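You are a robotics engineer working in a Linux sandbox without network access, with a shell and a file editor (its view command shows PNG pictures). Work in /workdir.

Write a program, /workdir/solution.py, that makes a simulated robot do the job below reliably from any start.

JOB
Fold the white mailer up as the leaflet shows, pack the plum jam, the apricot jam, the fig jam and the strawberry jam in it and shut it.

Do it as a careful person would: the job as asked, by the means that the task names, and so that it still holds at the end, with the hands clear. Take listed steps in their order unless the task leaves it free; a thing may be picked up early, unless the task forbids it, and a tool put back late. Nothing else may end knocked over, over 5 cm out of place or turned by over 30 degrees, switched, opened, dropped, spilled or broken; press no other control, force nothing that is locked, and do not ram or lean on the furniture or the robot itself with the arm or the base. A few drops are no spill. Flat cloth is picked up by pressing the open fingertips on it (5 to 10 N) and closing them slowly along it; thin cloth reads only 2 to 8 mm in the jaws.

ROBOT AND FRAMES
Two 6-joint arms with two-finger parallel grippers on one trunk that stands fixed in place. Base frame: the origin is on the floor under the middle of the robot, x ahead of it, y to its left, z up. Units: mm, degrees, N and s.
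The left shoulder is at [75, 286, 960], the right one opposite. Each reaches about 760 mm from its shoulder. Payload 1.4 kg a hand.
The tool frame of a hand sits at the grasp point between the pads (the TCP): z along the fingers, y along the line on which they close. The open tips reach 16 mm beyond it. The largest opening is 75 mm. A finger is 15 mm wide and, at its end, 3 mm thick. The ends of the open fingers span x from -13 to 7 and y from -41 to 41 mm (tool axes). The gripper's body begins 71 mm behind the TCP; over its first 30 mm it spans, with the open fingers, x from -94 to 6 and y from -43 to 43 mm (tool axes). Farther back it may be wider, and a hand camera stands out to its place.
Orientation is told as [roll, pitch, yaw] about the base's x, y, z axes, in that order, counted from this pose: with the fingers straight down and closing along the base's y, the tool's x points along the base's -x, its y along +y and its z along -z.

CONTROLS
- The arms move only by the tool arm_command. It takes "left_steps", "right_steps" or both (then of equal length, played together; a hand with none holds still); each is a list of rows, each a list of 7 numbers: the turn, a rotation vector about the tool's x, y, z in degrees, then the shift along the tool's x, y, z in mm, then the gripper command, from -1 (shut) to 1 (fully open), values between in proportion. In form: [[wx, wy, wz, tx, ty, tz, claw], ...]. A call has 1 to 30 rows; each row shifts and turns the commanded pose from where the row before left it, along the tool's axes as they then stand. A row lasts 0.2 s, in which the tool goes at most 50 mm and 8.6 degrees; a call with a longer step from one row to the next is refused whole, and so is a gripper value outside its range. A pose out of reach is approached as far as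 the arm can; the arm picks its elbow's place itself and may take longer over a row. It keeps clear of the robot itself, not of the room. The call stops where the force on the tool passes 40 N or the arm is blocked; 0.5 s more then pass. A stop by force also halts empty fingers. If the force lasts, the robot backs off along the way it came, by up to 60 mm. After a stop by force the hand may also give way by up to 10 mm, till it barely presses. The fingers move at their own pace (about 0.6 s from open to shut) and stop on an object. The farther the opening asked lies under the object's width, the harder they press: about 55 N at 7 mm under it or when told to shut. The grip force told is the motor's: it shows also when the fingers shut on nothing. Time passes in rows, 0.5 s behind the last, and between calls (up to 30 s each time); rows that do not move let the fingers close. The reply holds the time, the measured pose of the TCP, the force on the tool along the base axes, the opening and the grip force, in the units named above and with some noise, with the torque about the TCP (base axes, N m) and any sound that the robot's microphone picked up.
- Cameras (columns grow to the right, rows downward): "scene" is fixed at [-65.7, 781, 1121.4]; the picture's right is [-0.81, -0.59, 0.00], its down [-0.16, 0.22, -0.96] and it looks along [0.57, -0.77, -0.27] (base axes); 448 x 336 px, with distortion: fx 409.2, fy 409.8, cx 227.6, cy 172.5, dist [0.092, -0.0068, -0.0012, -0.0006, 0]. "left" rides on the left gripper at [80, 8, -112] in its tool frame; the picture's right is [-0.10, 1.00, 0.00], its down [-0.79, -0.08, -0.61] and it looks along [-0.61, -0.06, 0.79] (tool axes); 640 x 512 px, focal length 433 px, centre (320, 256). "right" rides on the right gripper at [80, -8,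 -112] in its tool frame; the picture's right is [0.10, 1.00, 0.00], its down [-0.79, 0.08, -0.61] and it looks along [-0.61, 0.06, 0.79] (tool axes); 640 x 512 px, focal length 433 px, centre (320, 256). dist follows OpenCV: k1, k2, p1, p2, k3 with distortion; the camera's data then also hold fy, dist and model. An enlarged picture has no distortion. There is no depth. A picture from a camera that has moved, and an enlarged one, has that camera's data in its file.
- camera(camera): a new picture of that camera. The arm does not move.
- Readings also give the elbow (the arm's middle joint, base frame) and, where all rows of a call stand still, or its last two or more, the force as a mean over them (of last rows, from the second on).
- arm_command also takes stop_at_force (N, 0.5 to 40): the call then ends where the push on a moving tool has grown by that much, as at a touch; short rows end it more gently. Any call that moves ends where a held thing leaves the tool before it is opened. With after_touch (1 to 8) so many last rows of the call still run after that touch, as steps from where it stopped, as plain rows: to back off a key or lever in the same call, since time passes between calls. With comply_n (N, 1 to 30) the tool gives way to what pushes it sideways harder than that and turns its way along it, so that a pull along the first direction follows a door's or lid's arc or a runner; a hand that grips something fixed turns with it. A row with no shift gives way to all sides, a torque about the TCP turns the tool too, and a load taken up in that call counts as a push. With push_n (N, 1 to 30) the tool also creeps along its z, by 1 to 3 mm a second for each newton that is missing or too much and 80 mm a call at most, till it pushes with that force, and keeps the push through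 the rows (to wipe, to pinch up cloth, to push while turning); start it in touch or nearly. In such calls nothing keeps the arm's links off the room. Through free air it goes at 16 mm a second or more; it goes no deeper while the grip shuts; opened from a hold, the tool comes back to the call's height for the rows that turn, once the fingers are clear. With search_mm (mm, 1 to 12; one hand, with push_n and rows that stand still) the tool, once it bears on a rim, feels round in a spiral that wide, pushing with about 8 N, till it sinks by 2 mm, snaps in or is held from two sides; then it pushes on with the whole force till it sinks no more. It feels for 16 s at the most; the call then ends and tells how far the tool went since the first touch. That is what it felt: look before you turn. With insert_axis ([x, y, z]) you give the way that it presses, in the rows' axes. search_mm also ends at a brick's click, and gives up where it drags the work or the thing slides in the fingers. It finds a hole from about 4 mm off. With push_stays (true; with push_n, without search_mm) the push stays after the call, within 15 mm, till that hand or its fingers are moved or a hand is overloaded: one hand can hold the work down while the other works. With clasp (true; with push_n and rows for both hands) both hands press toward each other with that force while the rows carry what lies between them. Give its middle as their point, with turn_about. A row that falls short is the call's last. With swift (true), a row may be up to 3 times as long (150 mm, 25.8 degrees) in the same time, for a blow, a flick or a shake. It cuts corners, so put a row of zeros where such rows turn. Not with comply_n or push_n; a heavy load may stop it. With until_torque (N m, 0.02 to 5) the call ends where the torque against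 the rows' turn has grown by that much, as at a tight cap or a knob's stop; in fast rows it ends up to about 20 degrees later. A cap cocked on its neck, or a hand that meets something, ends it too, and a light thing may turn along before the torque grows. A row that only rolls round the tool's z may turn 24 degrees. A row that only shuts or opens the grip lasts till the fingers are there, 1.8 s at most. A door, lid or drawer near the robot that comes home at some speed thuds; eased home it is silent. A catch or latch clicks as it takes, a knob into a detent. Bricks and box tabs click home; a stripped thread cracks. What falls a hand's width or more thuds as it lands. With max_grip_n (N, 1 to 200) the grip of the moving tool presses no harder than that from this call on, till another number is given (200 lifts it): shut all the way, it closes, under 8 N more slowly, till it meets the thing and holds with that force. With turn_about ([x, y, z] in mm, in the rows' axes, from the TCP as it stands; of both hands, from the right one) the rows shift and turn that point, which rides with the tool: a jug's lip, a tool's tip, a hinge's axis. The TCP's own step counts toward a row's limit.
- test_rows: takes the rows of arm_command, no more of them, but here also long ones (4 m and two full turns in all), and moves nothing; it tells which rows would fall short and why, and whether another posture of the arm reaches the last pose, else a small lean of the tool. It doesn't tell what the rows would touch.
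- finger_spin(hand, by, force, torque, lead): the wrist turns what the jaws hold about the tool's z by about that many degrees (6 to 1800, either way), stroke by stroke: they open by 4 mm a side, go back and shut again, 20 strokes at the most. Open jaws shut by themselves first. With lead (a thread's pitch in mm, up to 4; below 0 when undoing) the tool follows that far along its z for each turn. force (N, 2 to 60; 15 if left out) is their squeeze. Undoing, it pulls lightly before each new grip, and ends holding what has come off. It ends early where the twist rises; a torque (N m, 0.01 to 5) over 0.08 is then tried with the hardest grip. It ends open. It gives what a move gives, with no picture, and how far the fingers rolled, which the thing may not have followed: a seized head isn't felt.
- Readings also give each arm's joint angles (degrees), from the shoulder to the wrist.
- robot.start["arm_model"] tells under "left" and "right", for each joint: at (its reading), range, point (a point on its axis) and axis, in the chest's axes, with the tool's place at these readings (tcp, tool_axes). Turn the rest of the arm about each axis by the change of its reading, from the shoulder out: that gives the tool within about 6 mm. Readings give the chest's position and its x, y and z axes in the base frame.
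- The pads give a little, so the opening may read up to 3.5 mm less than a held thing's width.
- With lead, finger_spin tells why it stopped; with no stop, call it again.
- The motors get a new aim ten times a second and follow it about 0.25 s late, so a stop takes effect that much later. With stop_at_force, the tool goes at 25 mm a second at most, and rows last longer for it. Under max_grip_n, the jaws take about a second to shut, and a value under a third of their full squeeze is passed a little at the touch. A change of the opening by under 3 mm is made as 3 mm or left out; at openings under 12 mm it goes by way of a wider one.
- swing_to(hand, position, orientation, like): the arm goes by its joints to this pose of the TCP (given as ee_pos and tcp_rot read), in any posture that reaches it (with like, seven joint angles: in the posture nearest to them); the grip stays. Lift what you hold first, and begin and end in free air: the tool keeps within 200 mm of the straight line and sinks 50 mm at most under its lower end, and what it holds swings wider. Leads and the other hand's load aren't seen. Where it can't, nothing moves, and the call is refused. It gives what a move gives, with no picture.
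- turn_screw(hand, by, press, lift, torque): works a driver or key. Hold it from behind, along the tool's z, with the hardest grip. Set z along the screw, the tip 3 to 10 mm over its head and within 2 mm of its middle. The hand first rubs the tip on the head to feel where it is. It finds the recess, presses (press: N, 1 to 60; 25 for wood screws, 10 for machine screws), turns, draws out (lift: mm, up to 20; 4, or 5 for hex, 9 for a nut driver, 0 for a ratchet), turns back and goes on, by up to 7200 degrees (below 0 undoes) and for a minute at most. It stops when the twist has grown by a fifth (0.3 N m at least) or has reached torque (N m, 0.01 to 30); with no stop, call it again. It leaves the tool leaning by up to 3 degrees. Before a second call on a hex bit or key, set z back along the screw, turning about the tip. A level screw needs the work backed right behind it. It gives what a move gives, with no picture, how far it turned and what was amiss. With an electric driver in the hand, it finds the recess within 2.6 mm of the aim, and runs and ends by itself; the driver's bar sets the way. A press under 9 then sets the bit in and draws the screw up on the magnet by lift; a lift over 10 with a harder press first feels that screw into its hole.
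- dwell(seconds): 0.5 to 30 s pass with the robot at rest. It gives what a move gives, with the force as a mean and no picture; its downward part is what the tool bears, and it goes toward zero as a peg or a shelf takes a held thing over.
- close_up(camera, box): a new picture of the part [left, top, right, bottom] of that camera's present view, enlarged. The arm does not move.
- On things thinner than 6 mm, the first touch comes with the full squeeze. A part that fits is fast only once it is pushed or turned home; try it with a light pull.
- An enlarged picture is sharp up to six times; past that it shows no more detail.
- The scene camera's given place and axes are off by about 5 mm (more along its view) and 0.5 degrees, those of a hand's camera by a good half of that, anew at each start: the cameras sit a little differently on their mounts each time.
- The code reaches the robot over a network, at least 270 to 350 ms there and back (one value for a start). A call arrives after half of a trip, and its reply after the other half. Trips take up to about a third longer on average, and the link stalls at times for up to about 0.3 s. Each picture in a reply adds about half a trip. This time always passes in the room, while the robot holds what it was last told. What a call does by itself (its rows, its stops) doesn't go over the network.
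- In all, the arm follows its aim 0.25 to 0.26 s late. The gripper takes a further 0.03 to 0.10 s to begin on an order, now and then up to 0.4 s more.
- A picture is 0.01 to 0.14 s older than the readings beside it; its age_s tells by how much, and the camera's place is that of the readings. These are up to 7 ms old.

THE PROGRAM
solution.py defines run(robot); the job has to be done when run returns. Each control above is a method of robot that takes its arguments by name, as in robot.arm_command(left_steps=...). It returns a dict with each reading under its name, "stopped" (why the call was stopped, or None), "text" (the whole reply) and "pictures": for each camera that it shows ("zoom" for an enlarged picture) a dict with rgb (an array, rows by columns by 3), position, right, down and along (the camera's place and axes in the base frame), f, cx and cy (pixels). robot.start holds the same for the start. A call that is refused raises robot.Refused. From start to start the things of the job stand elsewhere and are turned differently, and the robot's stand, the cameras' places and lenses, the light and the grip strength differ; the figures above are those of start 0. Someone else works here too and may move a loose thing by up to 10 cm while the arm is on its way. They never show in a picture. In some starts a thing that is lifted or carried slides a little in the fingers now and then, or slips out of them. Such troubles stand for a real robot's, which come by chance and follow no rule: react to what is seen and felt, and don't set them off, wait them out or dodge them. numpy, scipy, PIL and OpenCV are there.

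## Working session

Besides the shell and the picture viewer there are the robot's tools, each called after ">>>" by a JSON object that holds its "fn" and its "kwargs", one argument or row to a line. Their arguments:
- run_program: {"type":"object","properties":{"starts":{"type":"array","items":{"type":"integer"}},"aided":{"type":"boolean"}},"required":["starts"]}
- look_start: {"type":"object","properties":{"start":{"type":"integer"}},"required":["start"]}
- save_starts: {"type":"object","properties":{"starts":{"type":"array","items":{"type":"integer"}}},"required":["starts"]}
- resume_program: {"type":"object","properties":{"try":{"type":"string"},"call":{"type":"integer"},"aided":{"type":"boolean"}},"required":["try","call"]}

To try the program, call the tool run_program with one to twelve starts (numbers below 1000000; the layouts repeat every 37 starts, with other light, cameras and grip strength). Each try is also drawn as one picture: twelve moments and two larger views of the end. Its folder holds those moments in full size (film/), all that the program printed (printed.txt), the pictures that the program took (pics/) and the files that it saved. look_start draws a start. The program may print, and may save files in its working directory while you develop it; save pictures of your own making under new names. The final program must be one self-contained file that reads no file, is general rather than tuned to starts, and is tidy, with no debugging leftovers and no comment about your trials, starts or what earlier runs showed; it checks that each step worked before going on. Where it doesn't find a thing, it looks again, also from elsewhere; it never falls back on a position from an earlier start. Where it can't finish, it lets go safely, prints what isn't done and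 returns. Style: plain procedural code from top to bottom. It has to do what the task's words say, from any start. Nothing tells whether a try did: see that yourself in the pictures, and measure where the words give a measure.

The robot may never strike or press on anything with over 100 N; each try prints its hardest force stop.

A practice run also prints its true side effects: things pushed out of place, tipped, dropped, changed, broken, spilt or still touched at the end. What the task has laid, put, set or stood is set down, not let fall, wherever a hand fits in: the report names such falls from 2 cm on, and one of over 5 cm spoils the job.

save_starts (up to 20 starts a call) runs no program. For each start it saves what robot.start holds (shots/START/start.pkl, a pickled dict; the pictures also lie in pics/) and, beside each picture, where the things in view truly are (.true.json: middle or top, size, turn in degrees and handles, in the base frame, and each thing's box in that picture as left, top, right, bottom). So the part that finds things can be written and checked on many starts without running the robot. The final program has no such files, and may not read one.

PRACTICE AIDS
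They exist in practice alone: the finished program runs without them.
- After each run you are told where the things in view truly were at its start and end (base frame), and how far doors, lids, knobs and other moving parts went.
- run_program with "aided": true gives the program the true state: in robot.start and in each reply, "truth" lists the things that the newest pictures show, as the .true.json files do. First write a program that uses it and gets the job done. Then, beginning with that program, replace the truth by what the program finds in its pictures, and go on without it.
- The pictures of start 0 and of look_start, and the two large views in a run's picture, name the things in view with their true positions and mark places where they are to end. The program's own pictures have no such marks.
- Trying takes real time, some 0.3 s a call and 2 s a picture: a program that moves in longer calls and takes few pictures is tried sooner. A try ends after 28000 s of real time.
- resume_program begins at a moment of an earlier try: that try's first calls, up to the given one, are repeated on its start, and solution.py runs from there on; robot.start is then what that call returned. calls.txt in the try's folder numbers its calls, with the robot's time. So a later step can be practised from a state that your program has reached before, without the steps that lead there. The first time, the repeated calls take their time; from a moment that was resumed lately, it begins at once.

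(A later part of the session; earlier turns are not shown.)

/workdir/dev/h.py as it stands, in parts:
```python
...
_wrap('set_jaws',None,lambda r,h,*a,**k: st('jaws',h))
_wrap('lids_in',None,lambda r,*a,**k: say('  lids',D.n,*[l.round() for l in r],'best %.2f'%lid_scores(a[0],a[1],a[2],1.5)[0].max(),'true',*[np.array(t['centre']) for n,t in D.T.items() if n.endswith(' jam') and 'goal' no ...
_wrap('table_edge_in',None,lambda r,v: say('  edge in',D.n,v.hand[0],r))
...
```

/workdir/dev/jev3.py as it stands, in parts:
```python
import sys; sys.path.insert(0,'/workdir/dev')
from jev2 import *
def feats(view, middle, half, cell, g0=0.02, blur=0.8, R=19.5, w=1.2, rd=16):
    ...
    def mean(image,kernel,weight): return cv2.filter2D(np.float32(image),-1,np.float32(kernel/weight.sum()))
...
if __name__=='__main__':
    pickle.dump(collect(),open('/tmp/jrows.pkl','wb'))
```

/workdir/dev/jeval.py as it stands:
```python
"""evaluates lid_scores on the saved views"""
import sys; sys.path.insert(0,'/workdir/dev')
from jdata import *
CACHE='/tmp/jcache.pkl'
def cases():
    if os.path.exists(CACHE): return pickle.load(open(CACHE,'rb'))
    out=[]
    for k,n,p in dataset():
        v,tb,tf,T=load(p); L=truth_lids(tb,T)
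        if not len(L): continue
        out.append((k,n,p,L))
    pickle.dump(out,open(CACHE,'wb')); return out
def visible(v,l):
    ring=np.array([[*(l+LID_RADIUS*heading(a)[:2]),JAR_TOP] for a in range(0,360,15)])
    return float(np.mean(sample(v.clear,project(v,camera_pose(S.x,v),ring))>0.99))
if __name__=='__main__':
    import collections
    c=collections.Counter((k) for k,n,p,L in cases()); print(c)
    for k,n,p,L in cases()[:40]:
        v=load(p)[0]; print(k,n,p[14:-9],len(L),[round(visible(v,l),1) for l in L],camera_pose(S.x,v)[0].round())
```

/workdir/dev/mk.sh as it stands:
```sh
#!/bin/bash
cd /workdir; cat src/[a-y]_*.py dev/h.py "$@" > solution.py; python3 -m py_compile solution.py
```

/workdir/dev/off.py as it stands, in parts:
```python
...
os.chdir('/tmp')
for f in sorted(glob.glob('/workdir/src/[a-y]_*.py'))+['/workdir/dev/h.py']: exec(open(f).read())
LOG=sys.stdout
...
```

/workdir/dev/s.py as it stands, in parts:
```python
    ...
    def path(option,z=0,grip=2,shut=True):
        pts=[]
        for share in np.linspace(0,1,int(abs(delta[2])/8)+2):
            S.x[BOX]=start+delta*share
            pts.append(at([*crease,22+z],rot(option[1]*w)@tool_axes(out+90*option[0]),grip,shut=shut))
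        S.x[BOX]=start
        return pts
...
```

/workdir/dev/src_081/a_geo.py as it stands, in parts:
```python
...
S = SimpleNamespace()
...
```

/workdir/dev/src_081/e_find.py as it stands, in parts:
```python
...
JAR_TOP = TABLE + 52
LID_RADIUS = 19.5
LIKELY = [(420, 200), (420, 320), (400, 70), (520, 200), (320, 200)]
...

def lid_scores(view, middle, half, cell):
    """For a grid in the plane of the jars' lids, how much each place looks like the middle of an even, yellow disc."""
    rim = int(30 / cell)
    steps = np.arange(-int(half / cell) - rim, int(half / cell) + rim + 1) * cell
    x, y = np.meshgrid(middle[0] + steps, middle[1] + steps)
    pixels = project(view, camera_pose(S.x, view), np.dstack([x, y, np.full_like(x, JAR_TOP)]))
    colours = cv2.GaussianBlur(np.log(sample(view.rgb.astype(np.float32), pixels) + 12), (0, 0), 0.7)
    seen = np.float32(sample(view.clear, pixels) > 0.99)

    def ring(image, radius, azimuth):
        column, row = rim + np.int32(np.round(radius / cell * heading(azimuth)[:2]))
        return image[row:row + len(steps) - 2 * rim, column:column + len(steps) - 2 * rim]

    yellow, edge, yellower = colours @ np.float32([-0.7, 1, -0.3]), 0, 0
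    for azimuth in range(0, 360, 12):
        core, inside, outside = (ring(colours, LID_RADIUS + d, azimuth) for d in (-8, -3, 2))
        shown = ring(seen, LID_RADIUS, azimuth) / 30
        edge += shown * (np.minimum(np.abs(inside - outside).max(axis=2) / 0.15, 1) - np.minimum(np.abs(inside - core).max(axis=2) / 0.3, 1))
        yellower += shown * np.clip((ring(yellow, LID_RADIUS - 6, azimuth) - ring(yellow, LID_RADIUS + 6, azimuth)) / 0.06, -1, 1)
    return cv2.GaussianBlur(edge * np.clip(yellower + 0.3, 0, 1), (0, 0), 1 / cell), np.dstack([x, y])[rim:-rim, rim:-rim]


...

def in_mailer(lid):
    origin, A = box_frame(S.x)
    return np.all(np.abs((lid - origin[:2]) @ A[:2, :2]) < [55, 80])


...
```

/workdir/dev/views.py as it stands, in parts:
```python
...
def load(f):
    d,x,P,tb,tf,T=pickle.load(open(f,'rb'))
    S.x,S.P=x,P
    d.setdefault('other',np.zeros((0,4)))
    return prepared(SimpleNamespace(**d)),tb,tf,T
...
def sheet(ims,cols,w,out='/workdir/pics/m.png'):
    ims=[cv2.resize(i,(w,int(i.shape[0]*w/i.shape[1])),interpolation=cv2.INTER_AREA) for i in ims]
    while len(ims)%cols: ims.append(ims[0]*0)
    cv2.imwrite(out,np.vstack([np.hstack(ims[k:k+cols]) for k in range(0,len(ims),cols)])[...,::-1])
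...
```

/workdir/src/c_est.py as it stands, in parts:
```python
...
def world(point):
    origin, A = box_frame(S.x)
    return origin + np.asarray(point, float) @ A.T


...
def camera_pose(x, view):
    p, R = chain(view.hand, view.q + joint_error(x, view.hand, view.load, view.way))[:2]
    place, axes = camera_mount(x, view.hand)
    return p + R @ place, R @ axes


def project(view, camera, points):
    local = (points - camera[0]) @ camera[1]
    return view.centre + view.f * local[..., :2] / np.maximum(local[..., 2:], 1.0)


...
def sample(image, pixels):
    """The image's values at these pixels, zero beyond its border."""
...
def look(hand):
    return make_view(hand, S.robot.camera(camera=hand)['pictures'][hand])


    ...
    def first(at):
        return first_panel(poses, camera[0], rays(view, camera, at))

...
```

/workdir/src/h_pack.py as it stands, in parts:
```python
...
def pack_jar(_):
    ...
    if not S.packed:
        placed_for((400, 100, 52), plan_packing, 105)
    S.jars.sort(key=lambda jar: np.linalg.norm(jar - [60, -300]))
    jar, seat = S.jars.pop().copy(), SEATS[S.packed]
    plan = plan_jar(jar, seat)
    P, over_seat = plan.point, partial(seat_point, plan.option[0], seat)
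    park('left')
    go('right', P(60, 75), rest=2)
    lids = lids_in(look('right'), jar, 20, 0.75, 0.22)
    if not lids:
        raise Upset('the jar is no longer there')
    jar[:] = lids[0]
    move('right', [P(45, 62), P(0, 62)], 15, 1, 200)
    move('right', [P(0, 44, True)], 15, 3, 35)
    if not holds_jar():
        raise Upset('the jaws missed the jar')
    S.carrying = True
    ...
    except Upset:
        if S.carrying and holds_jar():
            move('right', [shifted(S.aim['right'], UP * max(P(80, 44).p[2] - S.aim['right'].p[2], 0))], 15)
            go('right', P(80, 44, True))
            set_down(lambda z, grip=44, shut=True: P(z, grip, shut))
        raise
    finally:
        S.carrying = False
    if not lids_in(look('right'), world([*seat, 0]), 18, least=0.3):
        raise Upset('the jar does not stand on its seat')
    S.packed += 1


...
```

View /workdir/pics/m.png

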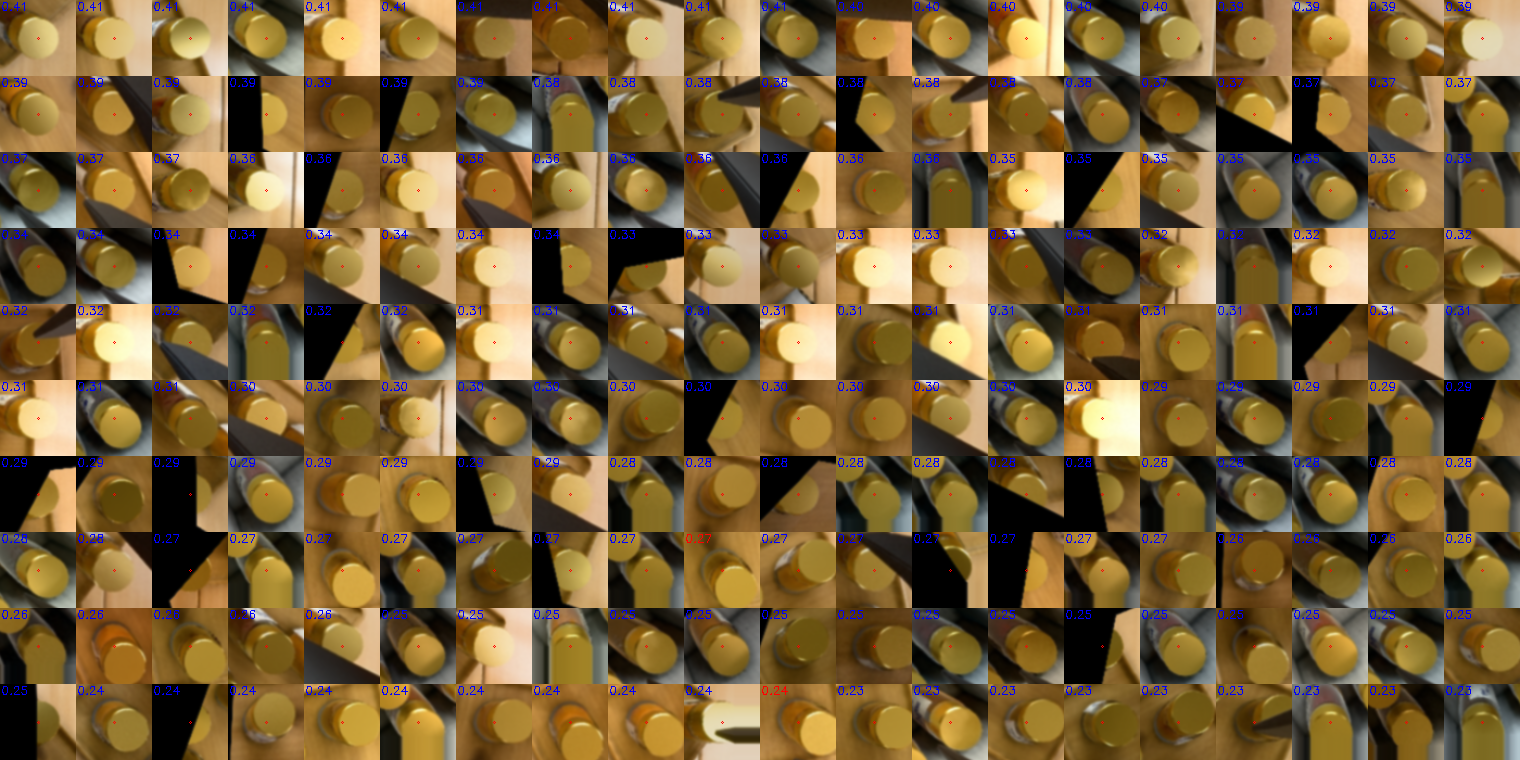

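```bash
cd /workdir; cat > dev/jev4.py <<'E'
import sys; sys.path.insert(0,'/workdir/dev')
from jev3 import *
np.set_printoptions(precision=2,suppress=True,linewidth=200)
# lids located by the first detector pass
R,I=pickle.load(open('/tmp/jrows.pkl','rb'))
s=R[:,4:7].mean(1)-0.3*R[:,7]+np.clip(R[:,9],0,0.1)
views={}
for k,n,p,L in cases():
    rows=np.nonzero((R[:,0]==k)&(R[:,1]==n)&(R[:,3]<25)&(R[:,11]>0.9)&(s>0.2))[0]
    got=[]
    for i in rows[np.argsort(-s[rows])]:
        if all(np.linalg.norm(R[i,12:14]-g)>35 for g in got): got.append(R[i,12:14])
    if got and (k,n) not in views:
        v=load(p)[0]; views[k,n]=(v,S.x.copy(),got)
def test(wr=0.3,wy=0.0,H=3,show=False,**P):
    out=[];ims=[]
    for key,(v,x,got) in views.items():
        S.x=x
        for g in got:
            F,grid,col=feats(v,g,36,1.0,**P)
            sc=F[...,:H].mean(2)-wr*F[...,3]+np.clip(F[...,5],0,0.1)+wy*(F[...,4]-F[36,36,4])
            d=np.linalg.norm(grid-g,axis=2)
            out.append((sc[d<4].max(),sc[(d>7)&(d<30)].max())); ims.append(np.uint8(np.clip(np.exp(col)-12,0,255)))
    out=np.array(out); m=out[:,0]-out[:,1]
    print(wr,wy,H,P,len(out),'score',np.percentile(out[:,0],[0,1,5,50]),'margin',np.percentile(m,[0,1,5,50]),'second',np.percentile(out[:,1],[50,99,100]))
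    if show:
        I=[]
        for i in list(np.argsort(m)[:40])+list(np.argsort(out[:,0])[:40]):
            im=cv2.resize(ims[i],(150,150)); cv2.putText(im,'%.2f %.2f'%tuple(out[i]),(1,12),0,.45,(0,0,255),1); cv2.circle(im,(75,75),40,(255,0,0)); I.append(im)
        sheet(I,10,150)
test(show=True)
for P in (dict(wr=0.5),dict(wr=0.7),dict(wr=0.5,H=2),dict(wr=0.5,wy=2),dict(wr=0.5,g0=0.03),dict(wr=0.5,g0=0.012),dict(wr=0.5,R=19),dict(wr=0.5,R=20),dict(wr=0.5,blur=0.6),dict(wr=0.5,blur=1.1),dict(wr=0.5,rd=17),dict(wr=0.5,w=0.8)): test(**P)
E
time python3 dev/jev4.py
```

```text
0.3 0.0 3 {} 398 score [0.21 0.3  0.34 0.6 ] margin [-0.49 -0.29  0.18  0.35] second [0.22 0.61 0.75]
0.5 0.0 3 {} 398 score [0.08 0.19 0.28 0.55] margin [-0.55 -0.33  0.22  0.39] second [0.14 0.56 0.74]
0.7 0.0 3 {} 398 score [-0.06  0.08  0.21  0.51] margin [-0.6  -0.37  0.21  0.43] second [0.06 0.52 0.72]
0.5 0.0 2 {} 398 score [0.14 0.28 0.35 0.64] margin [-0.51 -0.3   0.24  0.39] second [0.22 0.63 0.79]
0.5 2 3 {} 398 score [0.08 0.19 0.28 0.55] margin [-0.55 -0.33  0.17  0.37] second [0.16 0.55 0.74]
0.5 0.0 3 {'g0': 0.03} 398 score [0.1  0.24 0.31 0.58] margin [-0.52 -0.32  0.21  0.38] second [0.17 0.6  0.73]
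0.5 0.0 3 {'g0': 0.012} 398 score [0.04 0.14 0.21 0.48] margin [-0.56 -0.33  0.21  0.38] second [0.09 0.49 0.71]
0.5 0.0 3 {'R': 19} 398 score [0.07 0.21 0.29 0.57] margin [-0.56 -0.32  0.24  0.4 ] second [0.14 0.59 0.77]
0.5 0.0 3 {'R': 20} 398 score [0.06 0.16 0.24 0.52] margin [-0.52 -0.34  0.19  0.37] second [0.13 0.54 0.72]
0.5 0.0 3 {'blur': 0.6} 398 score [0.06 0.17 0.26 0.51] margin [-0.54 -0.32  0.21  0.38] second [0.12 0.49 0.71]
0.5 0.0 3 {'blur': 1.1} 398 score [0.1  0.18 0.28 0.57] margin [-0.54 -0.34  0.22  0.39] second [0.14 0.62 0.74]
0.5 0.0 3 {'rd': 17} 398 score [0.07 0.19 0.28 0.54] margin [-0.54 -0.33  0.21  0.38] second [0.13 0.56 0.72]
0.5 0.0 3 {'w': 0.8} 398 score [0.09 0.23 0.31 0.59] margin [-0.56 -0.34  0.23  0.41] second [0.16 0.6  0.76]
real	2m19.011s
user	2m17.630s
sys	0m1.512s
```

View /workdir/pics/m.png

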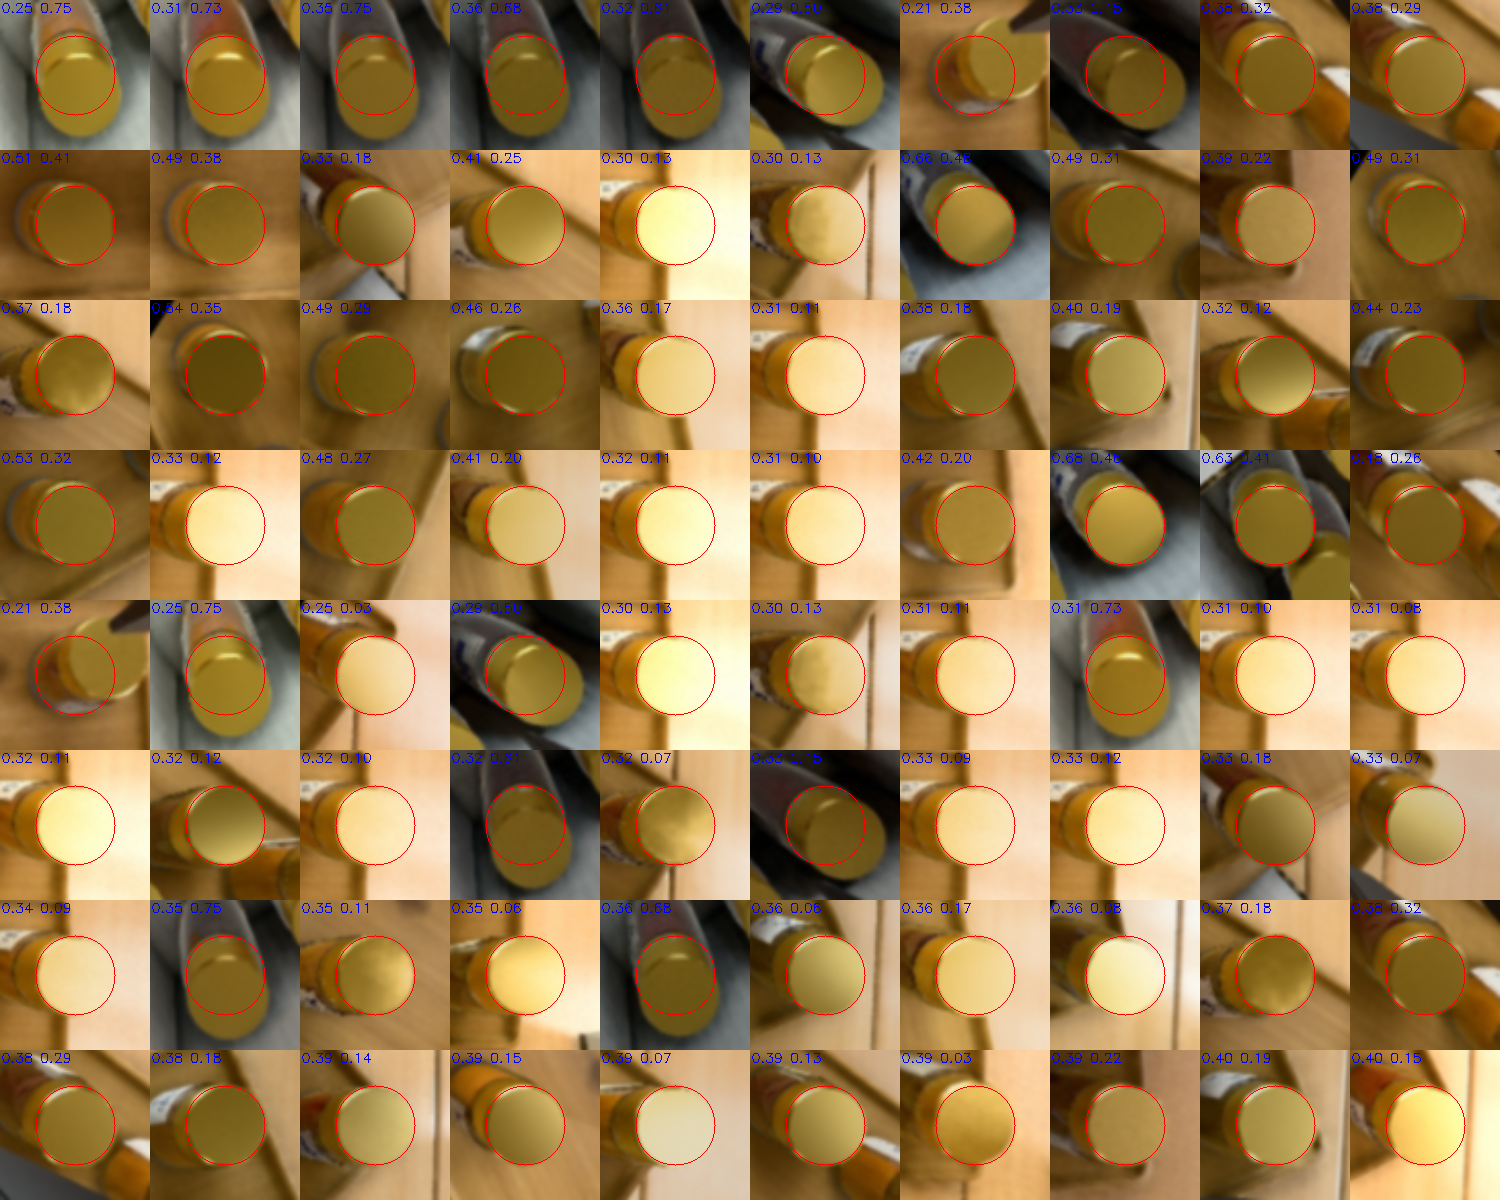

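```bash
cd /workdir; python3 - <<'E'
import re
s=open('src/e_find.py').read()
a=s.index('def lid_scores'); b=s.index('def in_mailer')
new='''def lid_scores(view, grid):
    """For a millimetre grid in the plane of the jars' lids, how much each place looks like the middle of an even, yellow disc."""
    pixels = project(view, camera_pose(S.x, view), grid)
    colours = cv2.GaussianBlur(np.log(sample(view.rgb.astype(np.float32), pixels) + 12), (0, 0), 0.8)
    seen = sample(view.clear, pixels) > 0.99
    dy, dx = np.gradient(colours, axis=(0, 1))
    slope = np.mean((dx + 1j * dy) ** 2, axis=2)
    edge, yellow = np.abs(slope) / (np.abs(slope) + 0.025 ** 2), colours @ [-0.7, 1, -0.3]
    spokes = np.arange(-30, 31) + 1j * np.arange(-30, 31)[:, None]
    rim, disc, around = np.exp(-(np.abs(spokes) - LID_RADIUS) ** 2), np.abs(spokes) < 16, np.abs(np.abs(spokes) - 26) < 3

    def total(image, weights):
        return cv2.filter2D(np.float32(image * seen), -1, np.float32(weights), borderType=cv2.BORDER_CONSTANT)

    def mean(image, weights):
        return total(image, weights) / np.maximum(total(1, weights), 0.1 * weights.sum())

    roundness = sum(total(edge * wave(k * np.angle(slope)), rim * wave(2 * k * np.angle(spokes)))
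                    for k in (1, 2, 3) for wave in (np.cos, np.sin)) / (3 * rim.sum())
    return roundness - 0.3 * mean(edge, disc) + np.clip(mean(yellow, disc) - mean(yellow, around), 0, 0.1)


def lids_in(view, middle, half):
    """The middles of the jars' lids that a view shows within so far of a place, the clearest first."""
    steps = np.arange(-half - 50.0, half + 51)
    grid = np.stack(np.broadcast_arrays(middle[0] + steps, middle[1] + steps[:, None], JAR_TOP), axis=2)
    scores, lids = lid_scores(view, grid), []
    while scores.max() > 0.3:
        lids.append(grid[np.unravel_index(scores.argmax(), scores.shape)][:2])
        scores[np.linalg.norm(grid[..., :2] - lids[-1], axis=2) < 36] = 0
    return [lid for lid in lids if np.abs(lid - middle[:2]).max() <= half]


'''
s=s[:a]+new+s[b:]
s=s.replace('LID_RADIUS = 19.5','LID_RADIUS = 19.2')
open('src/e_find.py','w').write(s)
s=open('src/h_pack.py').read()
s=s.replace("lids_in(look('right'), jar, 20, 0.75, 0.22)","lids_in(look('right'), jar, 30)").replace("world([*seat, 0]), 18, least=0.3)","world([*seat, 0]), 22)")
open('src/h_pack.py','w').write(s)
s=open('dev/h.py').read()
s=s.replace(",'best %.2f'%lid_scores(a[0],a[1],a[2],1.5)[0].max()","")
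open('dev/h.py','w').write(s)
E
cat > dev/jev5.py <<'E'
import sys; sys.path.insert(0,'/workdir/dev')
from jeval import *
import time
np.set_printoptions(precision=2,suppress=True,linewidth=200)
tp=[];fp=[];miss=[];t=0
for k,n,p,L in cases():
    v=load(p)[0]; eye=camera_pose(S.x,v)[0]; high=eye[2]>1040
    mid,half=(eye[:2]+[150,0],270) if high else (eye[:2]+[50,0],110)
    t0=time.time(); lids=lids_in(v,mid,half); t=max(t,time.time()-t0)
    steps=np.arange(-half-50.0,half+51); grid=np.stack(np.broadcast_arrays(mid[0]+steps,mid[1]+steps[:,None],JAR_TOP),axis=2); sc=lid_scores(v,grid)
    d=cdist(grid.reshape(-1,3)[:,:2],L).reshape(*sc.shape,-1)
    fp.append((sc[d.min(2)>45].max(),k,n))
    for j,l in enumerate(L):
        if visible(v,l)>0.95 and np.abs(l-mid).max()<half-20: tp.append((sc[d[...,j]<25].max(),k,n,j))
print('time',t); print(np.array(sorted(tp)[:25])); print(np.array(sorted(fp)[-12:])); print(len(tp))
E
python3 dev/jev5.py; dev/g.sh 081_start95 450 485 170; tail -20 runs/081_start95/printed.txt; ls runs/081_start95 | grep -v pkl
```

```text
time 0.4571051597595215
[[  0.29  83.   382.     1.  ]
 [  0.32   2.   419.     1.  ]
 [  0.34   2.   374.     1.  ]
 [  0.34   2.   383.     1.  ]
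 [  0.34   2.   365.     1.  ]
 [  0.34  12.   385.     0.  ]
 [  0.35   2.   401.     1.  ]
 [  0.35   2.   392.     1.  ]
 [  0.35   2.   410.     1.  ]
 [  0.35   2.   437.     1.  ]
 [  0.36   2.   428.     1.  ]
 [  0.37  12.   365.     3.  ]
 [  0.38  46.   392.     0.  ]
 [  0.38  42.   389.     0.  ]
 [  0.39  46.    54.     0.  ]
 [  0.39  12.   425.     1.  ]
 [  0.39  95.   455.     0.  ]
 [  0.4   63.   361.     2.  ]
 [  0.41  68.   318.     0.  ]
 [  0.41   2.   349.     2.  ]
 [  0.41  46.    56.     1.  ]
 [  0.41  90.    53.     0.  ]
 [  0.41  63.    54.     1.  ]
 [  0.42  53.    42.     1.  ]
 [  0.42  12.   404.     2.  ]]
[[  0.19  46.   457.  ]
 [  0.19  68.    41.  ]
 [  0.19  44.    45.  ]
 [  0.19  46.   435.  ]
 [  0.19  58.    43.  ]
 [  0.19  83.    51.  ]
 [  0.2   56.    52.  ]
 [  0.2   68.    45.  ]
 [  0.2   87.    41.  ]
 [  0.2    8.    43.  ]
 [  0.21  81.    52.  ]
 [  0.21  81.    54.  ]]
234
   450  r [28 34 30.] F [-1 0 9.] g 43.9 32 wL=71 lid=-72 B[441 76 52.]
   451  r [29 34 27.] F [ 0 0 -0.] g 53.7 0 wL=71 lid=-72 B[441 76 52.]
   452  r [16 33 99.] F [-1 -0 -1.] g 53.7 0 wL=71 lid=-72 B[441 76 52.]
  lids 453 [448 125.] best 0.76
== 453 t1209 pack_jar 1 [455 82 52.]
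   454  r [-204 -205 85.] F [ 2 -1 1.] g 74.8 0 wL=71 wR=94 B[441 76 52.]
  lids 455 [ 494 -202.] best 0.36
   456  r [-203 -206 28.] F [1 1 1.] g 61.9 0 wL=71 B[441 76 52.]
   457  r [-201 -207 28.] F [-0 1 1.] g 43.4 32 wL=71 B[441 76 52.]
   !! 458 stopped in row 6 (right hand): the held thing left the tool; the commanded pose is now the measured one
   !! UPSET 458 the arm was stopped in ['pack', 'until', 'pack_jar', 'move', 'drive']
== 458 t1220 recover [455 82 52.]
  fit 464 l [0.75]  moved [ 1 1 -0.] off [14 4 -0.]
== 464 t1235 pack_jar 2 [455 80 52.]
== 464 t1235 find_jars 3 [455 80 52.]
  lids 467 [ 416 -185.] [ 485 -210.] [ 432 -110.] best 0.87
   468  r [-211 -204 88.] F [ 2 -1 -0.] g 75.0 0 wL=71 wR=94 B[441 76 52.]
  lids 469 [ 486 -211.] best 0.39
   470  r [-211 -206 27.] F [ 0 -1 0.] g 61.9 0 wL=71 B[441 76 52.]
   471  r [-210 -208 27.] F [-0 1 0.] g 43.4 36 wL=71 B[441 76 52.]
   472  r [-209 -207 107.] F [-1 -0 -2.] g 43.4 36 wL=71 wR=94 B[441 76 52.]
   473  r [ 16 -30 105.] F [-4 0 -2.] g 43.2 34 lid=-72 wR=94 B[441 76 52.]
  fit 474 r [0.72]  moved [-3 0 1.] off [17 7 -0.]
   475  r [ 13 -29 39.] F [ 1 0 -0.] g 43.0 32 lid=-72 B[441 76 52.]
   476  r [ 29 -30 39.] F [-4 1 -1.] g 43.0 33 lid=-72 wR=94 B[442 77 52.]
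   477  r [ 29 -30 37.] F [-1 0 4.] g 43.0 32 lid=-72 wR=94 B[442 77 52.]
   478  r [ 29 -31 35.] F [-1 -0 12.] g 43.0 33 lid=-72 wR=94 B[443 77 53.]
   479  r [ 30 -31 33.] F [-3 0 1.] g 54.1 0 lid=-72 wR=94 B[443 77 53.]
   480  r [ 19 -30 98.] F [ 1 -0 -1.] g 54.1 0 lid=-72 wR=94 B[443 77 53.]
  lids 481 [502 87.] best 0.72
== 481 t1273 pack_jar 3 [458 83 52.]
   482  r [-167 -100 87.] F [ 2 -1 -1.] g 75.0 0  B[443 77 53.]
  lids 483 [ 436 -108.] best 0.61
   484  r [-165 -101 28.] F [0 1 0.] g 62.6 0  B[443 77 53.]
   485  r [-164 -101 27.] F [-2 2 1.] g 44.0 32  B[443 77 53.]
Stopped because the lid does not stay shut. Not done: shutting the lid.
calls.txt
film
film.png
log.txt
pics
printed.txt
solution.py
```

```bash
cd /workdir; sed -i 's/while scores.max() > 0.3:/while scores.max() > 0.26:/' src/e_find.py; cat dev/dry.py; dev/mk.sh; time python3 dev/dry.py 9 | tail -30
```

```text
"""dry run on the layouts against a fake robot that goes where it is told"""
import sys,os,time,numpy as np
sys.path.insert(0,'/workdir/dev')
from layouts import L
from scipy.spatial.transform import Rotation as Ro
src=open('/workdir/solution.py').read(); os.chdir('/tmp'); exec(src)
LOG=open('/dev/null','w') if not os.environ.get('V') else sys.stdout
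st=checkpoint=lambda *a,**k: None
class Fake:
    Refused=KeyError
    def __init__(s):
        s.start=dict(text='',pictures=dict(scene={}),left_ee_pos=[266,68,984],right_ee_pos=[238,-486,983])
        for h in SIDE: s.start.update({h+'_tcp_rot':[0,0,0],h+'_finger_gap':75,h+'_contact_force':[0,0,0],h+'_ft_torque':[0,0,0],h+'_finger_force':8})
        s.t=0
    def arm_command(s,**k):
        s.t+=1.1+.2*max([len(v) for v in k.values() if isinstance(v,list)]+[0])
        r=dict(s.start,stopped=None,text='click',clock=s.t)
        for h in SIDE:
            a=S.aim[h]; r[h+'_ee_pos']=a.p; r[h+'_tcp_rot']=Ro.from_matrix(a.R@tool_axes(0)).as_euler('xyz',degrees=True); r[h+'_finger_gap']=a.grip
        return r
    swing_to=arm_command
look=lambda h: None
def see(v):
    for n,k in FOLD.items(): expect(k,fold(n),0)
    return True
lids_in=lambda v,m,*a,**k: [np.array(m[:2],float)]
def look_round():
    l=L[K]; S.x[BOX]=l['box']; c=card_points(S.x)[:,0]; S.edge=EDGE.get(K,c.min()+float(os.environ.get('E',30))); S.far=max(c.max()+25,S.edge+445); S.jars=list(l['jars'].values()); S.tray=tray_under(S.jars)
EDGE={0: 236, 1: 186, 2: 286, 3: 286, 4: 336, 5: 286, 6: 286, 7: 236, 8: 336, 9: 286, 10: 236, 11: 286, 12: 186, 13: 336, 14: 186, 15: 236, 16: 336, 17: 336, 18: 186, 19: 236, 20: 336, 21: 336, 22: 336, 23: 286, 24: 236, 25: 236, 26: 236, 27: 336, 28: 336, 29: 286, 30: 336, 31: 336, 32: 336, 33: 286, 34: 286, 35: 286, 36: 286}
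OUT=[]
def note(n):
    def f(*a,**k):
        p=[x for x in a if isinstance(x,SimpleNamespace)]
        if n in('drag','slide'): OUT.append('>'+'s'*(n=='slide')+','.join(f'{v:.0f}' for v in a[0]))
        elif n=='recover': OUT.append('RECOVER')
        elif p and p[0].score<5: OUT.append(f"{n[:6]}{p[0].hand[0]}{nm(a[1]) if len(a)>1 else ''}:{p[0].score:.0f}")
    return f
check_lid=lambda: None
for n in 'slide drag lift_flap fold_flap press_flap hold_down grip_wall fold_ear roll_over recover'.split(): _wrap(n,note(n))
_wrap('plan_jar',None,lambda r,*a: r.score<5 and OUT.append(f'jar:{r.score:.0f}'))
_wrap('shut_lid',lambda *a: OUT.append(f'lid:{plan_lid().score:.0f}'),lambda *a: expect(FOLD['lid'],90,0))
def _dr(ways,step=30,*a,**k):
    W={h:between(S.aim[h],p,step) for h,p in ways.items()}
    for h,P in W.items():
        o=OTHER[h]
        for i,p in enumerate(P[::2]):
            b=bulks(h,[p]); ob=bulks(o,[W[o][min(2*i,len(W[o])-1)] if o in W else S.aim[o]])
            d=(cdist(b[:,:3],ob[:,:3])-b[:,3:]-ob[:,3]).min(); t=(to_things(b[:,:3])-b[:,3]).min()
            if d<34 or t<-3:
                OUT.append(f"[{[f.name for f in traceback.extract_stack() if f.name not in('g','<lambda>','_dr','move','stroke')][-1]} {h[0]} {'hands' if d<34 else 'thing'}]") if True else 0; break
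_wrap('drive',_dr)
for K in map(int,sys.argv[1:] if __name__=='__main__' else []):
    OUT.clear(); t=time.time(); f=Fake(); run(f)
    print(K,f'e{S.edge:.0f} f{S.far:.0f} t{f.t:.0f} cpu{time.time()-t:.0f}',*[o for i,o in enumerate(OUT) if i==0 or o!=OUT[i-1] or o[0]=='>'],flush=True)
9 e286 f787 t939 cpu9 >365,195,12 >350,195,12 >360,185,62 >390,180,22 >375,195,-7 >400,100,52 lid:10
real	0m9.263s
user	0m9.391s
sys	0m0.044s
```

>>> {"fn": "run_program", "kwargs": {
  "starts": [111,113,114,115,120,122,125,131,138,142,143,145],
  "aided": true
}}

```text
start 111: the program ran to its end; ended at 1304 s after 484 calls; force stops 0; side effects: none; picture: runs/089_start111/film.png
truly, at the start (base frame, mm): white mailer middle [382.0, 237.0, 771.0], turned -131.0 degrees; plum jam middle [530.0, -301.0, 799.0], turned 123.0 degrees; white mailer inside top [386.0, 234.0, 773.0], turned -131.0 degrees; apricot jam middle [502.0, -226.0, 799.0], turned 99.0 degrees; fig jam middle [427.0, -255.0, 799.0], turned 123.0 degrees; strawberry jam middle [456.0, -330.0, 799.0], turned 99.0 degrees; white mailer right inner wall middle [259.0, 93.0, 771.0], turned to 0.0 degrees (shut 90.0, open 0.0); white mailer right wall top middle [282.0, 119.0, 771.0], turned to -0.0 degrees (shut 90.0, open 0.0); white mailer right outer wall middle [304.0, 146.0, 771.0], turned to -0.0 degrees (shut 90.0, open 0.0); white mailer right back ear middle [377.0, 96.0, 771.0], turned to -0.0 degrees (shut 90.0, open 0.0); white mailer right front ear middle [244.0, 210.0, 771.0], turned to -0.0 degrees (shut 90.0, open 0.0); white mailer right lid wing middle [451.0, 46.0, 771.0], turned to 0.0 degrees (shut 90.0, open 0.0); white mailer back wall middle [450.0, 179.0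, 771.0], turned to -0.0 degrees (shut 90.0, open 0.0); white mailer front wall middle [315.0, 295.0, 771.0], turned to 0.0 degrees (shut 90.0, open 0.0); white mailer lid middle [516.0, 122.0, 771.0], turned to 0.0 degrees (shut 90.0, open 0.0); jam tray middle [479.0, -278.0, 776.0], turned 111.0 degrees
truly, at the end (base frame, mm): white mailer left wall top middle [354.0, 152.0, 835.0], turned to 89.9 degrees (shut 90.0, open 0.0); white mailer left lid wing middle [361.0, 147.0, 809.0], turned to 89.5 degrees (shut 90.0, open 0.0); white mailer lid middle [421.0, 99.0, 832.0], turned to 91.5 degrees (shut 90.0, open 0.0); white mailer left outer wall middle [351.0, 154.0, 803.0], turned to 89.6 degrees (shut 90.0, open 0.0); white mailer back wall middle [456.0, 143.0, 803.0], turned to 90.9 degrees (shut 90.0, open 0.0); white mailer tuck flap middle [386.0, 56.0, 802.0], turned to 88.1 degrees (shut 90.0, open 0.0); white mailer front wall middle [385.0, 53.0, 803.0], turned to 89.4 degrees (shut 90.0, open 0.0); white mailer right wall top middle [487.0, 46.0, 835.0], turned to 82.4 degrees (shut 90.0, open 0.0); white mailer right inner wall middle [484.0, 48.0, 804.0], turned to 96.9 degrees (shut 90.0, open 0.0); white mailer right outer wall middle [490.0, 44.0, 803.0], turned to 89.6 degrees (shut 90.0, open 0.0); jam tray middle [479.0, -278.0, 776.0], turned 111.0 degrees; mailer leaflet middle [816.0, 140.0, 903.0], turned -85.0 degrees
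truly, parts that move: white mailer right inner wall turns from 90 (shut) to 0 (open) degrees: 0 at the start, 0 to 133.2 on the way, 96.9 at the end; white mailer right wall top turns from 90 (shut) to 0 (open) degrees: -0 at the start, -0.2 to 88.8 on the way, 82.4 at the end; white mailer right outer wall turns from 90 (shut) to 0 (open) degrees: -0 at the start, -0.1 to 90.5 on the way, 89.6 at the end; white mailer right back ear turns from 90 (shut) to 0 (open) degrees: -0 at the start, -76.6 to 172 on the way, 89.5 at the end; white mailer right front ear turns from 90 (shut) to 0 (open) degrees: -0 at the start, -58.5 to 166.8 on the way, 89.5 at the end; white mailer right lid wing turns from 90 (shut) to 0 (open) degrees: 0 at the start, 0 to 165.2 on the way, 91.9 at the end; white mailer back wall turns from 90 (shut) to 0 (open) degrees: -0 at the start, -0.1 to 160.8 on the way, 90.9 at the end; white mailer front wall turns from 90 (shut) to 0 (open) degrees: 0 at the start, 0 to 157.7 on the way, 89.4 at the end

start 113: the program ran to its end; ended at 1294 s after 489 calls; force stops 0; side effects: none; picture: runs/089_start113/film.png
truly, at the start (base frame, mm): white mailer middle [453.0, 226.0, 771.0], turned -94.0 degrees; plum jam middle [527.0, -218.0, 799.0], turned 12.0 degrees; white mailer inside top [457.0, 226.0, 773.0], turned -94.0 degrees; apricot jam middle [607.0, -218.0, 799.0], turned -12.0 degrees; fig jam middle [607.0, -138.0, 799.0], turned 12.0 degrees; strawberry jam middle [527.0, -138.0, 799.0], turned -12.0 degrees; white mailer right front ear middle [358.0, 122.0, 771.0], turned to -0.0 degrees (shut 90.0, open 0.0); white mailer front wall middle [365.0, 232.0, 771.0], turned to 0.0 degrees (shut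 90.0, open 0.0); white mailer right wall top middle [443.0, 71.0, 771.0], turned to 0.0 degrees (shut 90.0, open 0.0); white mailer right outer wall middle [445.0, 106.0, 771.0], turned to -0.0 degrees (shut 90.0, open 0.0); white mailer right inner wall middle [440.0, 37.0, 771.0], turned to 0.0 degrees (shut 90.0, open 0.0); white mailer left front ear middle [373.0, 342.0, 771.0], turned to -0.0 degrees (shut 90.0, open 0.0); white mailer right back ear middle [533.0, 110.0, 771.0], turned to -0.0 degrees (shut 90.0, open 0.0); white mailer back wall middle [542.0, 220.0, 771.0], turned to -0.0 degrees (shut 90.0, open 0.0); white mailer left outer wall middle [461.0, 345.0, 771.0], turned to -0.0 degrees (shut 90.0, open 0.0); white mailer left wall top middle [464.0, 380.0, 771.0], turned to 0.0 degrees (shut 90.0, open 0.0)
truly, at the end (base frame, mm): white mailer left wall top middle [343.0, 160.0, 835.0], turned to 90.4 degrees (shut 90.0, open 0.0); white mailer left lid wing middle [350.0, 156.0, 809.0], turned to 89.1 degrees (shut 90.0, open 0.0); white mailer lid middle [411.0, 109.0, 832.0], turned to 91.5 degrees (shut 90.0, open 0.0); white mailer left outer wall middle [340.0, 162.0, 803.0], turned to 89.6 degrees (shut 90.0, open 0.0); white mailer back wall middle [445.0, 153.0, 803.0], turned to 90.9 degrees (shut 90.0, open 0.0); white mailer tuck flap middle [377.0, 65.0, 802.0], turned to 88.1 degrees (shut 90.0, open 0.0); white mailer front wall middle [375.0, 62.0, 803.0], turned to 89.3 degrees (shut 90.0, open 0.0); white mailer right wall top middle [478.0, 56.0, 835.0], turned to 87.0 degrees (shut 90.0, open 0.0); white mailer right lid wing middle [472.0, 62.0, 809.0], turned to 90.4 degrees (shut 90.0, open 0.0); white mailer right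 inner wall middle [475.0, 58.0, 804.0], turned to 92.4 degrees (shut 90.0, open 0.0); white mailer right outer wall middle [480.0, 54.0, 803.0], turned to 89.6 degrees (shut 90.0, open 0.0)
truly, parts that move: white mailer right front ear turns from 90 (shut) to 0 (open) degrees: -0 at the start, -59.7 to 167.9 on the way, 89.5 at the end; white mailer front wall turns from 90 (shut) to 0 (open) degrees: 0 at the start, 0 to 157.9 on the way, 89.3 at the end; white mailer right wall top turns from 90 (shut) to 0 (open) degrees: 0 at the start, -0.4 to 90.8 on the way, 87 at the end; white mailer right outer wall turns from 90 (shut) to 0 (open) degrees: -0 at the start, -0.2 to 90.4 on the way, 89.6 at the end; white mailer right inner wall turns from 90 (shut) to 0 (open) degrees: 0 at the start, 0 to 132.7 on the way, 92.4 at the end; white mailer left front ear turns from 90 (shut) to 0 (open) degrees: -0 at the start, -59.7 to 167.4 on the way, 89.5 at the end; white mailer right back ear turns from 90 (shut) to 0 (open) degrees: -0 at the start, -40.3 to 171.7 on the way, 89.5 at the end; white mailer back wall turns from 90 (shut) to 0 (open) degrees: -0 at the start, -0.2 to 160.9 on the way, 90.9 at the end

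start 114: the program ran to its end; ended at 1386 s after 517 calls; force stops 0; side effects: none; picture: runs/089_start114/film.png
truly, at the start (base frame, mm): white mailer middle [463.0, 234.0, 771.0], turned -116.0 degrees; plum jam middle [458.0, -146.0, 799.0], turned -77.0 degrees; white mailer inside top [466.0, 232.0, 773.0], turned -116.0 degrees; apricot jam middle [459.0, -226.0, 799.0], turned -101.0 degrees; fig jam middle [539.0, -225.0, 799.0], turned -77.0 degrees; strawberry jam middle [538.0, -145.0, 799.0], turned -101.0 degrees; white mailer right front ear middle [335.0, 173.0, 771.0], turned to -0.0 degrees (shut 90.0, open 0.0); white mailer right inner wall middle [379.0, 64.0, 771.0], turned to 0.0 degrees (shut 90.0, open 0.0); white mailer right wall top middle [394.0, 95.0, 771.0], turned to 0.0 degrees (shut 90.0, open 0.0); white mailer right outer wall middle [410.0, 126.0, 771.0], turned to -0.0 degrees (shut 90.0, open 0.0); white mailer front wall middle [383.0, 273.0, 771.0], turned to 0.0 degrees (shut 90.0, open 0.0); white mailer right back ear middle [493.0, 96.0, 771.0], turned to 0.0 degrees (shut 90.0, open 0.0); white mailer back wall middle [543.0, 194.0, 771.0], turned to -0.0 degrees (shut 90.0, open 0.0); white mailer right lid wing middle [577.0, 65.0, 771.0], turned to 0.0 degrees (shut 90.0, open 0.0); white mailer left front ear middle [433.0, 371.0, 771.0], turned to -0.0 degrees (shut 90.0, open 0.0); white mailer left outer wall middle [516.0, 341.0, 771.0], turned to -0.0 degrees (shut 90.0, open 0.0)
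truly, at the end (base frame, mm): white mailer left wall top middle [348.0, 141.0, 835.0], turned to 79.6 degrees (shut 90.0, open 0.0); white mailer left lid wing middle [355.0, 137.0, 809.0], turned to 89.1 degrees (shut 90.0, open 0.0); white mailer lid middle [416.0, 90.0, 832.0], turned to 91.5 degrees (shut 90.0, open 0.0); white mailer left inner wall middle [351.0, 139.0, 805.0], turned to 99.6 degrees (shut 90.0, open 0.0); white mailer left outer wall middle [345.0, 143.0, 803.0], turned to 89.6 degrees (shut 90.0, open 0.0); white mailer back wall middle [450.0, 135.0, 803.0], turned to 90.9 degrees (shut 90.0, open 0.0); white mailer tuck flap middle [383.0, 46.0, 802.0], turned to 88.1 degrees (shut 90.0, open 0.0); white mailer front wall middle [381.0, 43.0, 803.0], turned to 89.3 degrees (shut 90.0, open 0.0); white mailer right wall top middle [484.0, 38.0, 835.0], turned to 82.2 degrees (shut 90.0, open 0.0); white mailer right inner wall middle [481.0, 40.0, 804.0], turned to 97.1 degrees (shut 90.0, open 0.0); white mailer right outer wall middle [486.0, 36.0, 803.0], turned to 89.6 degrees (shut 90.0, open 0.0); jam tray middle [498.0, -185.0, 776.0], turned -89.0 degrees
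truly, parts that move: white mailer right front ear turns from 90 (shut) to 0 (open) degrees: -0 at the start, -59.5 to 167.6 on the way, 89.5 at the end; white mailer right inner wall turns from 90 (shut) to 0 (open) degrees: 0 at the start, 0 to 130.8 on the way, 97.1 at the end; white mailer right wall top turns from 90 (shut) to 0 (open) degrees: 0 at the start, -0.1 to 88.8 on the way, 82.2 at the end; white mailer right outer wall turns from 90 (shut) to 0 (open) degrees: -0 at the start, -0.1 to 90.4 on the way, 89.6 at the end; white mailer front wall turns from 90 (shut) to 0 (open) degrees: 0 at the start, 0 to 158 on the way, 89.3 at the end; white mailer right back ear turns from 90 (shut) to 0 (open) degrees: 0 at the start, -41 to 172 on the way, 89.5 at the end; white mailer back wall turns from 90 (shut) to 0 (open) degrees: -0 at the start, -0.2 to 160.9 on the way, 90.9 at the end; white mailer right lid wing turns from 90 (shut) to 0 (open) degrees: 0 at the start, 0 to 167.2 on the way, 93.7 at the end

start 115: the program ran to its end; ended at 1240 s after 461 calls; force stops 0; side effects: none; picture: runs/089_start115/film.png
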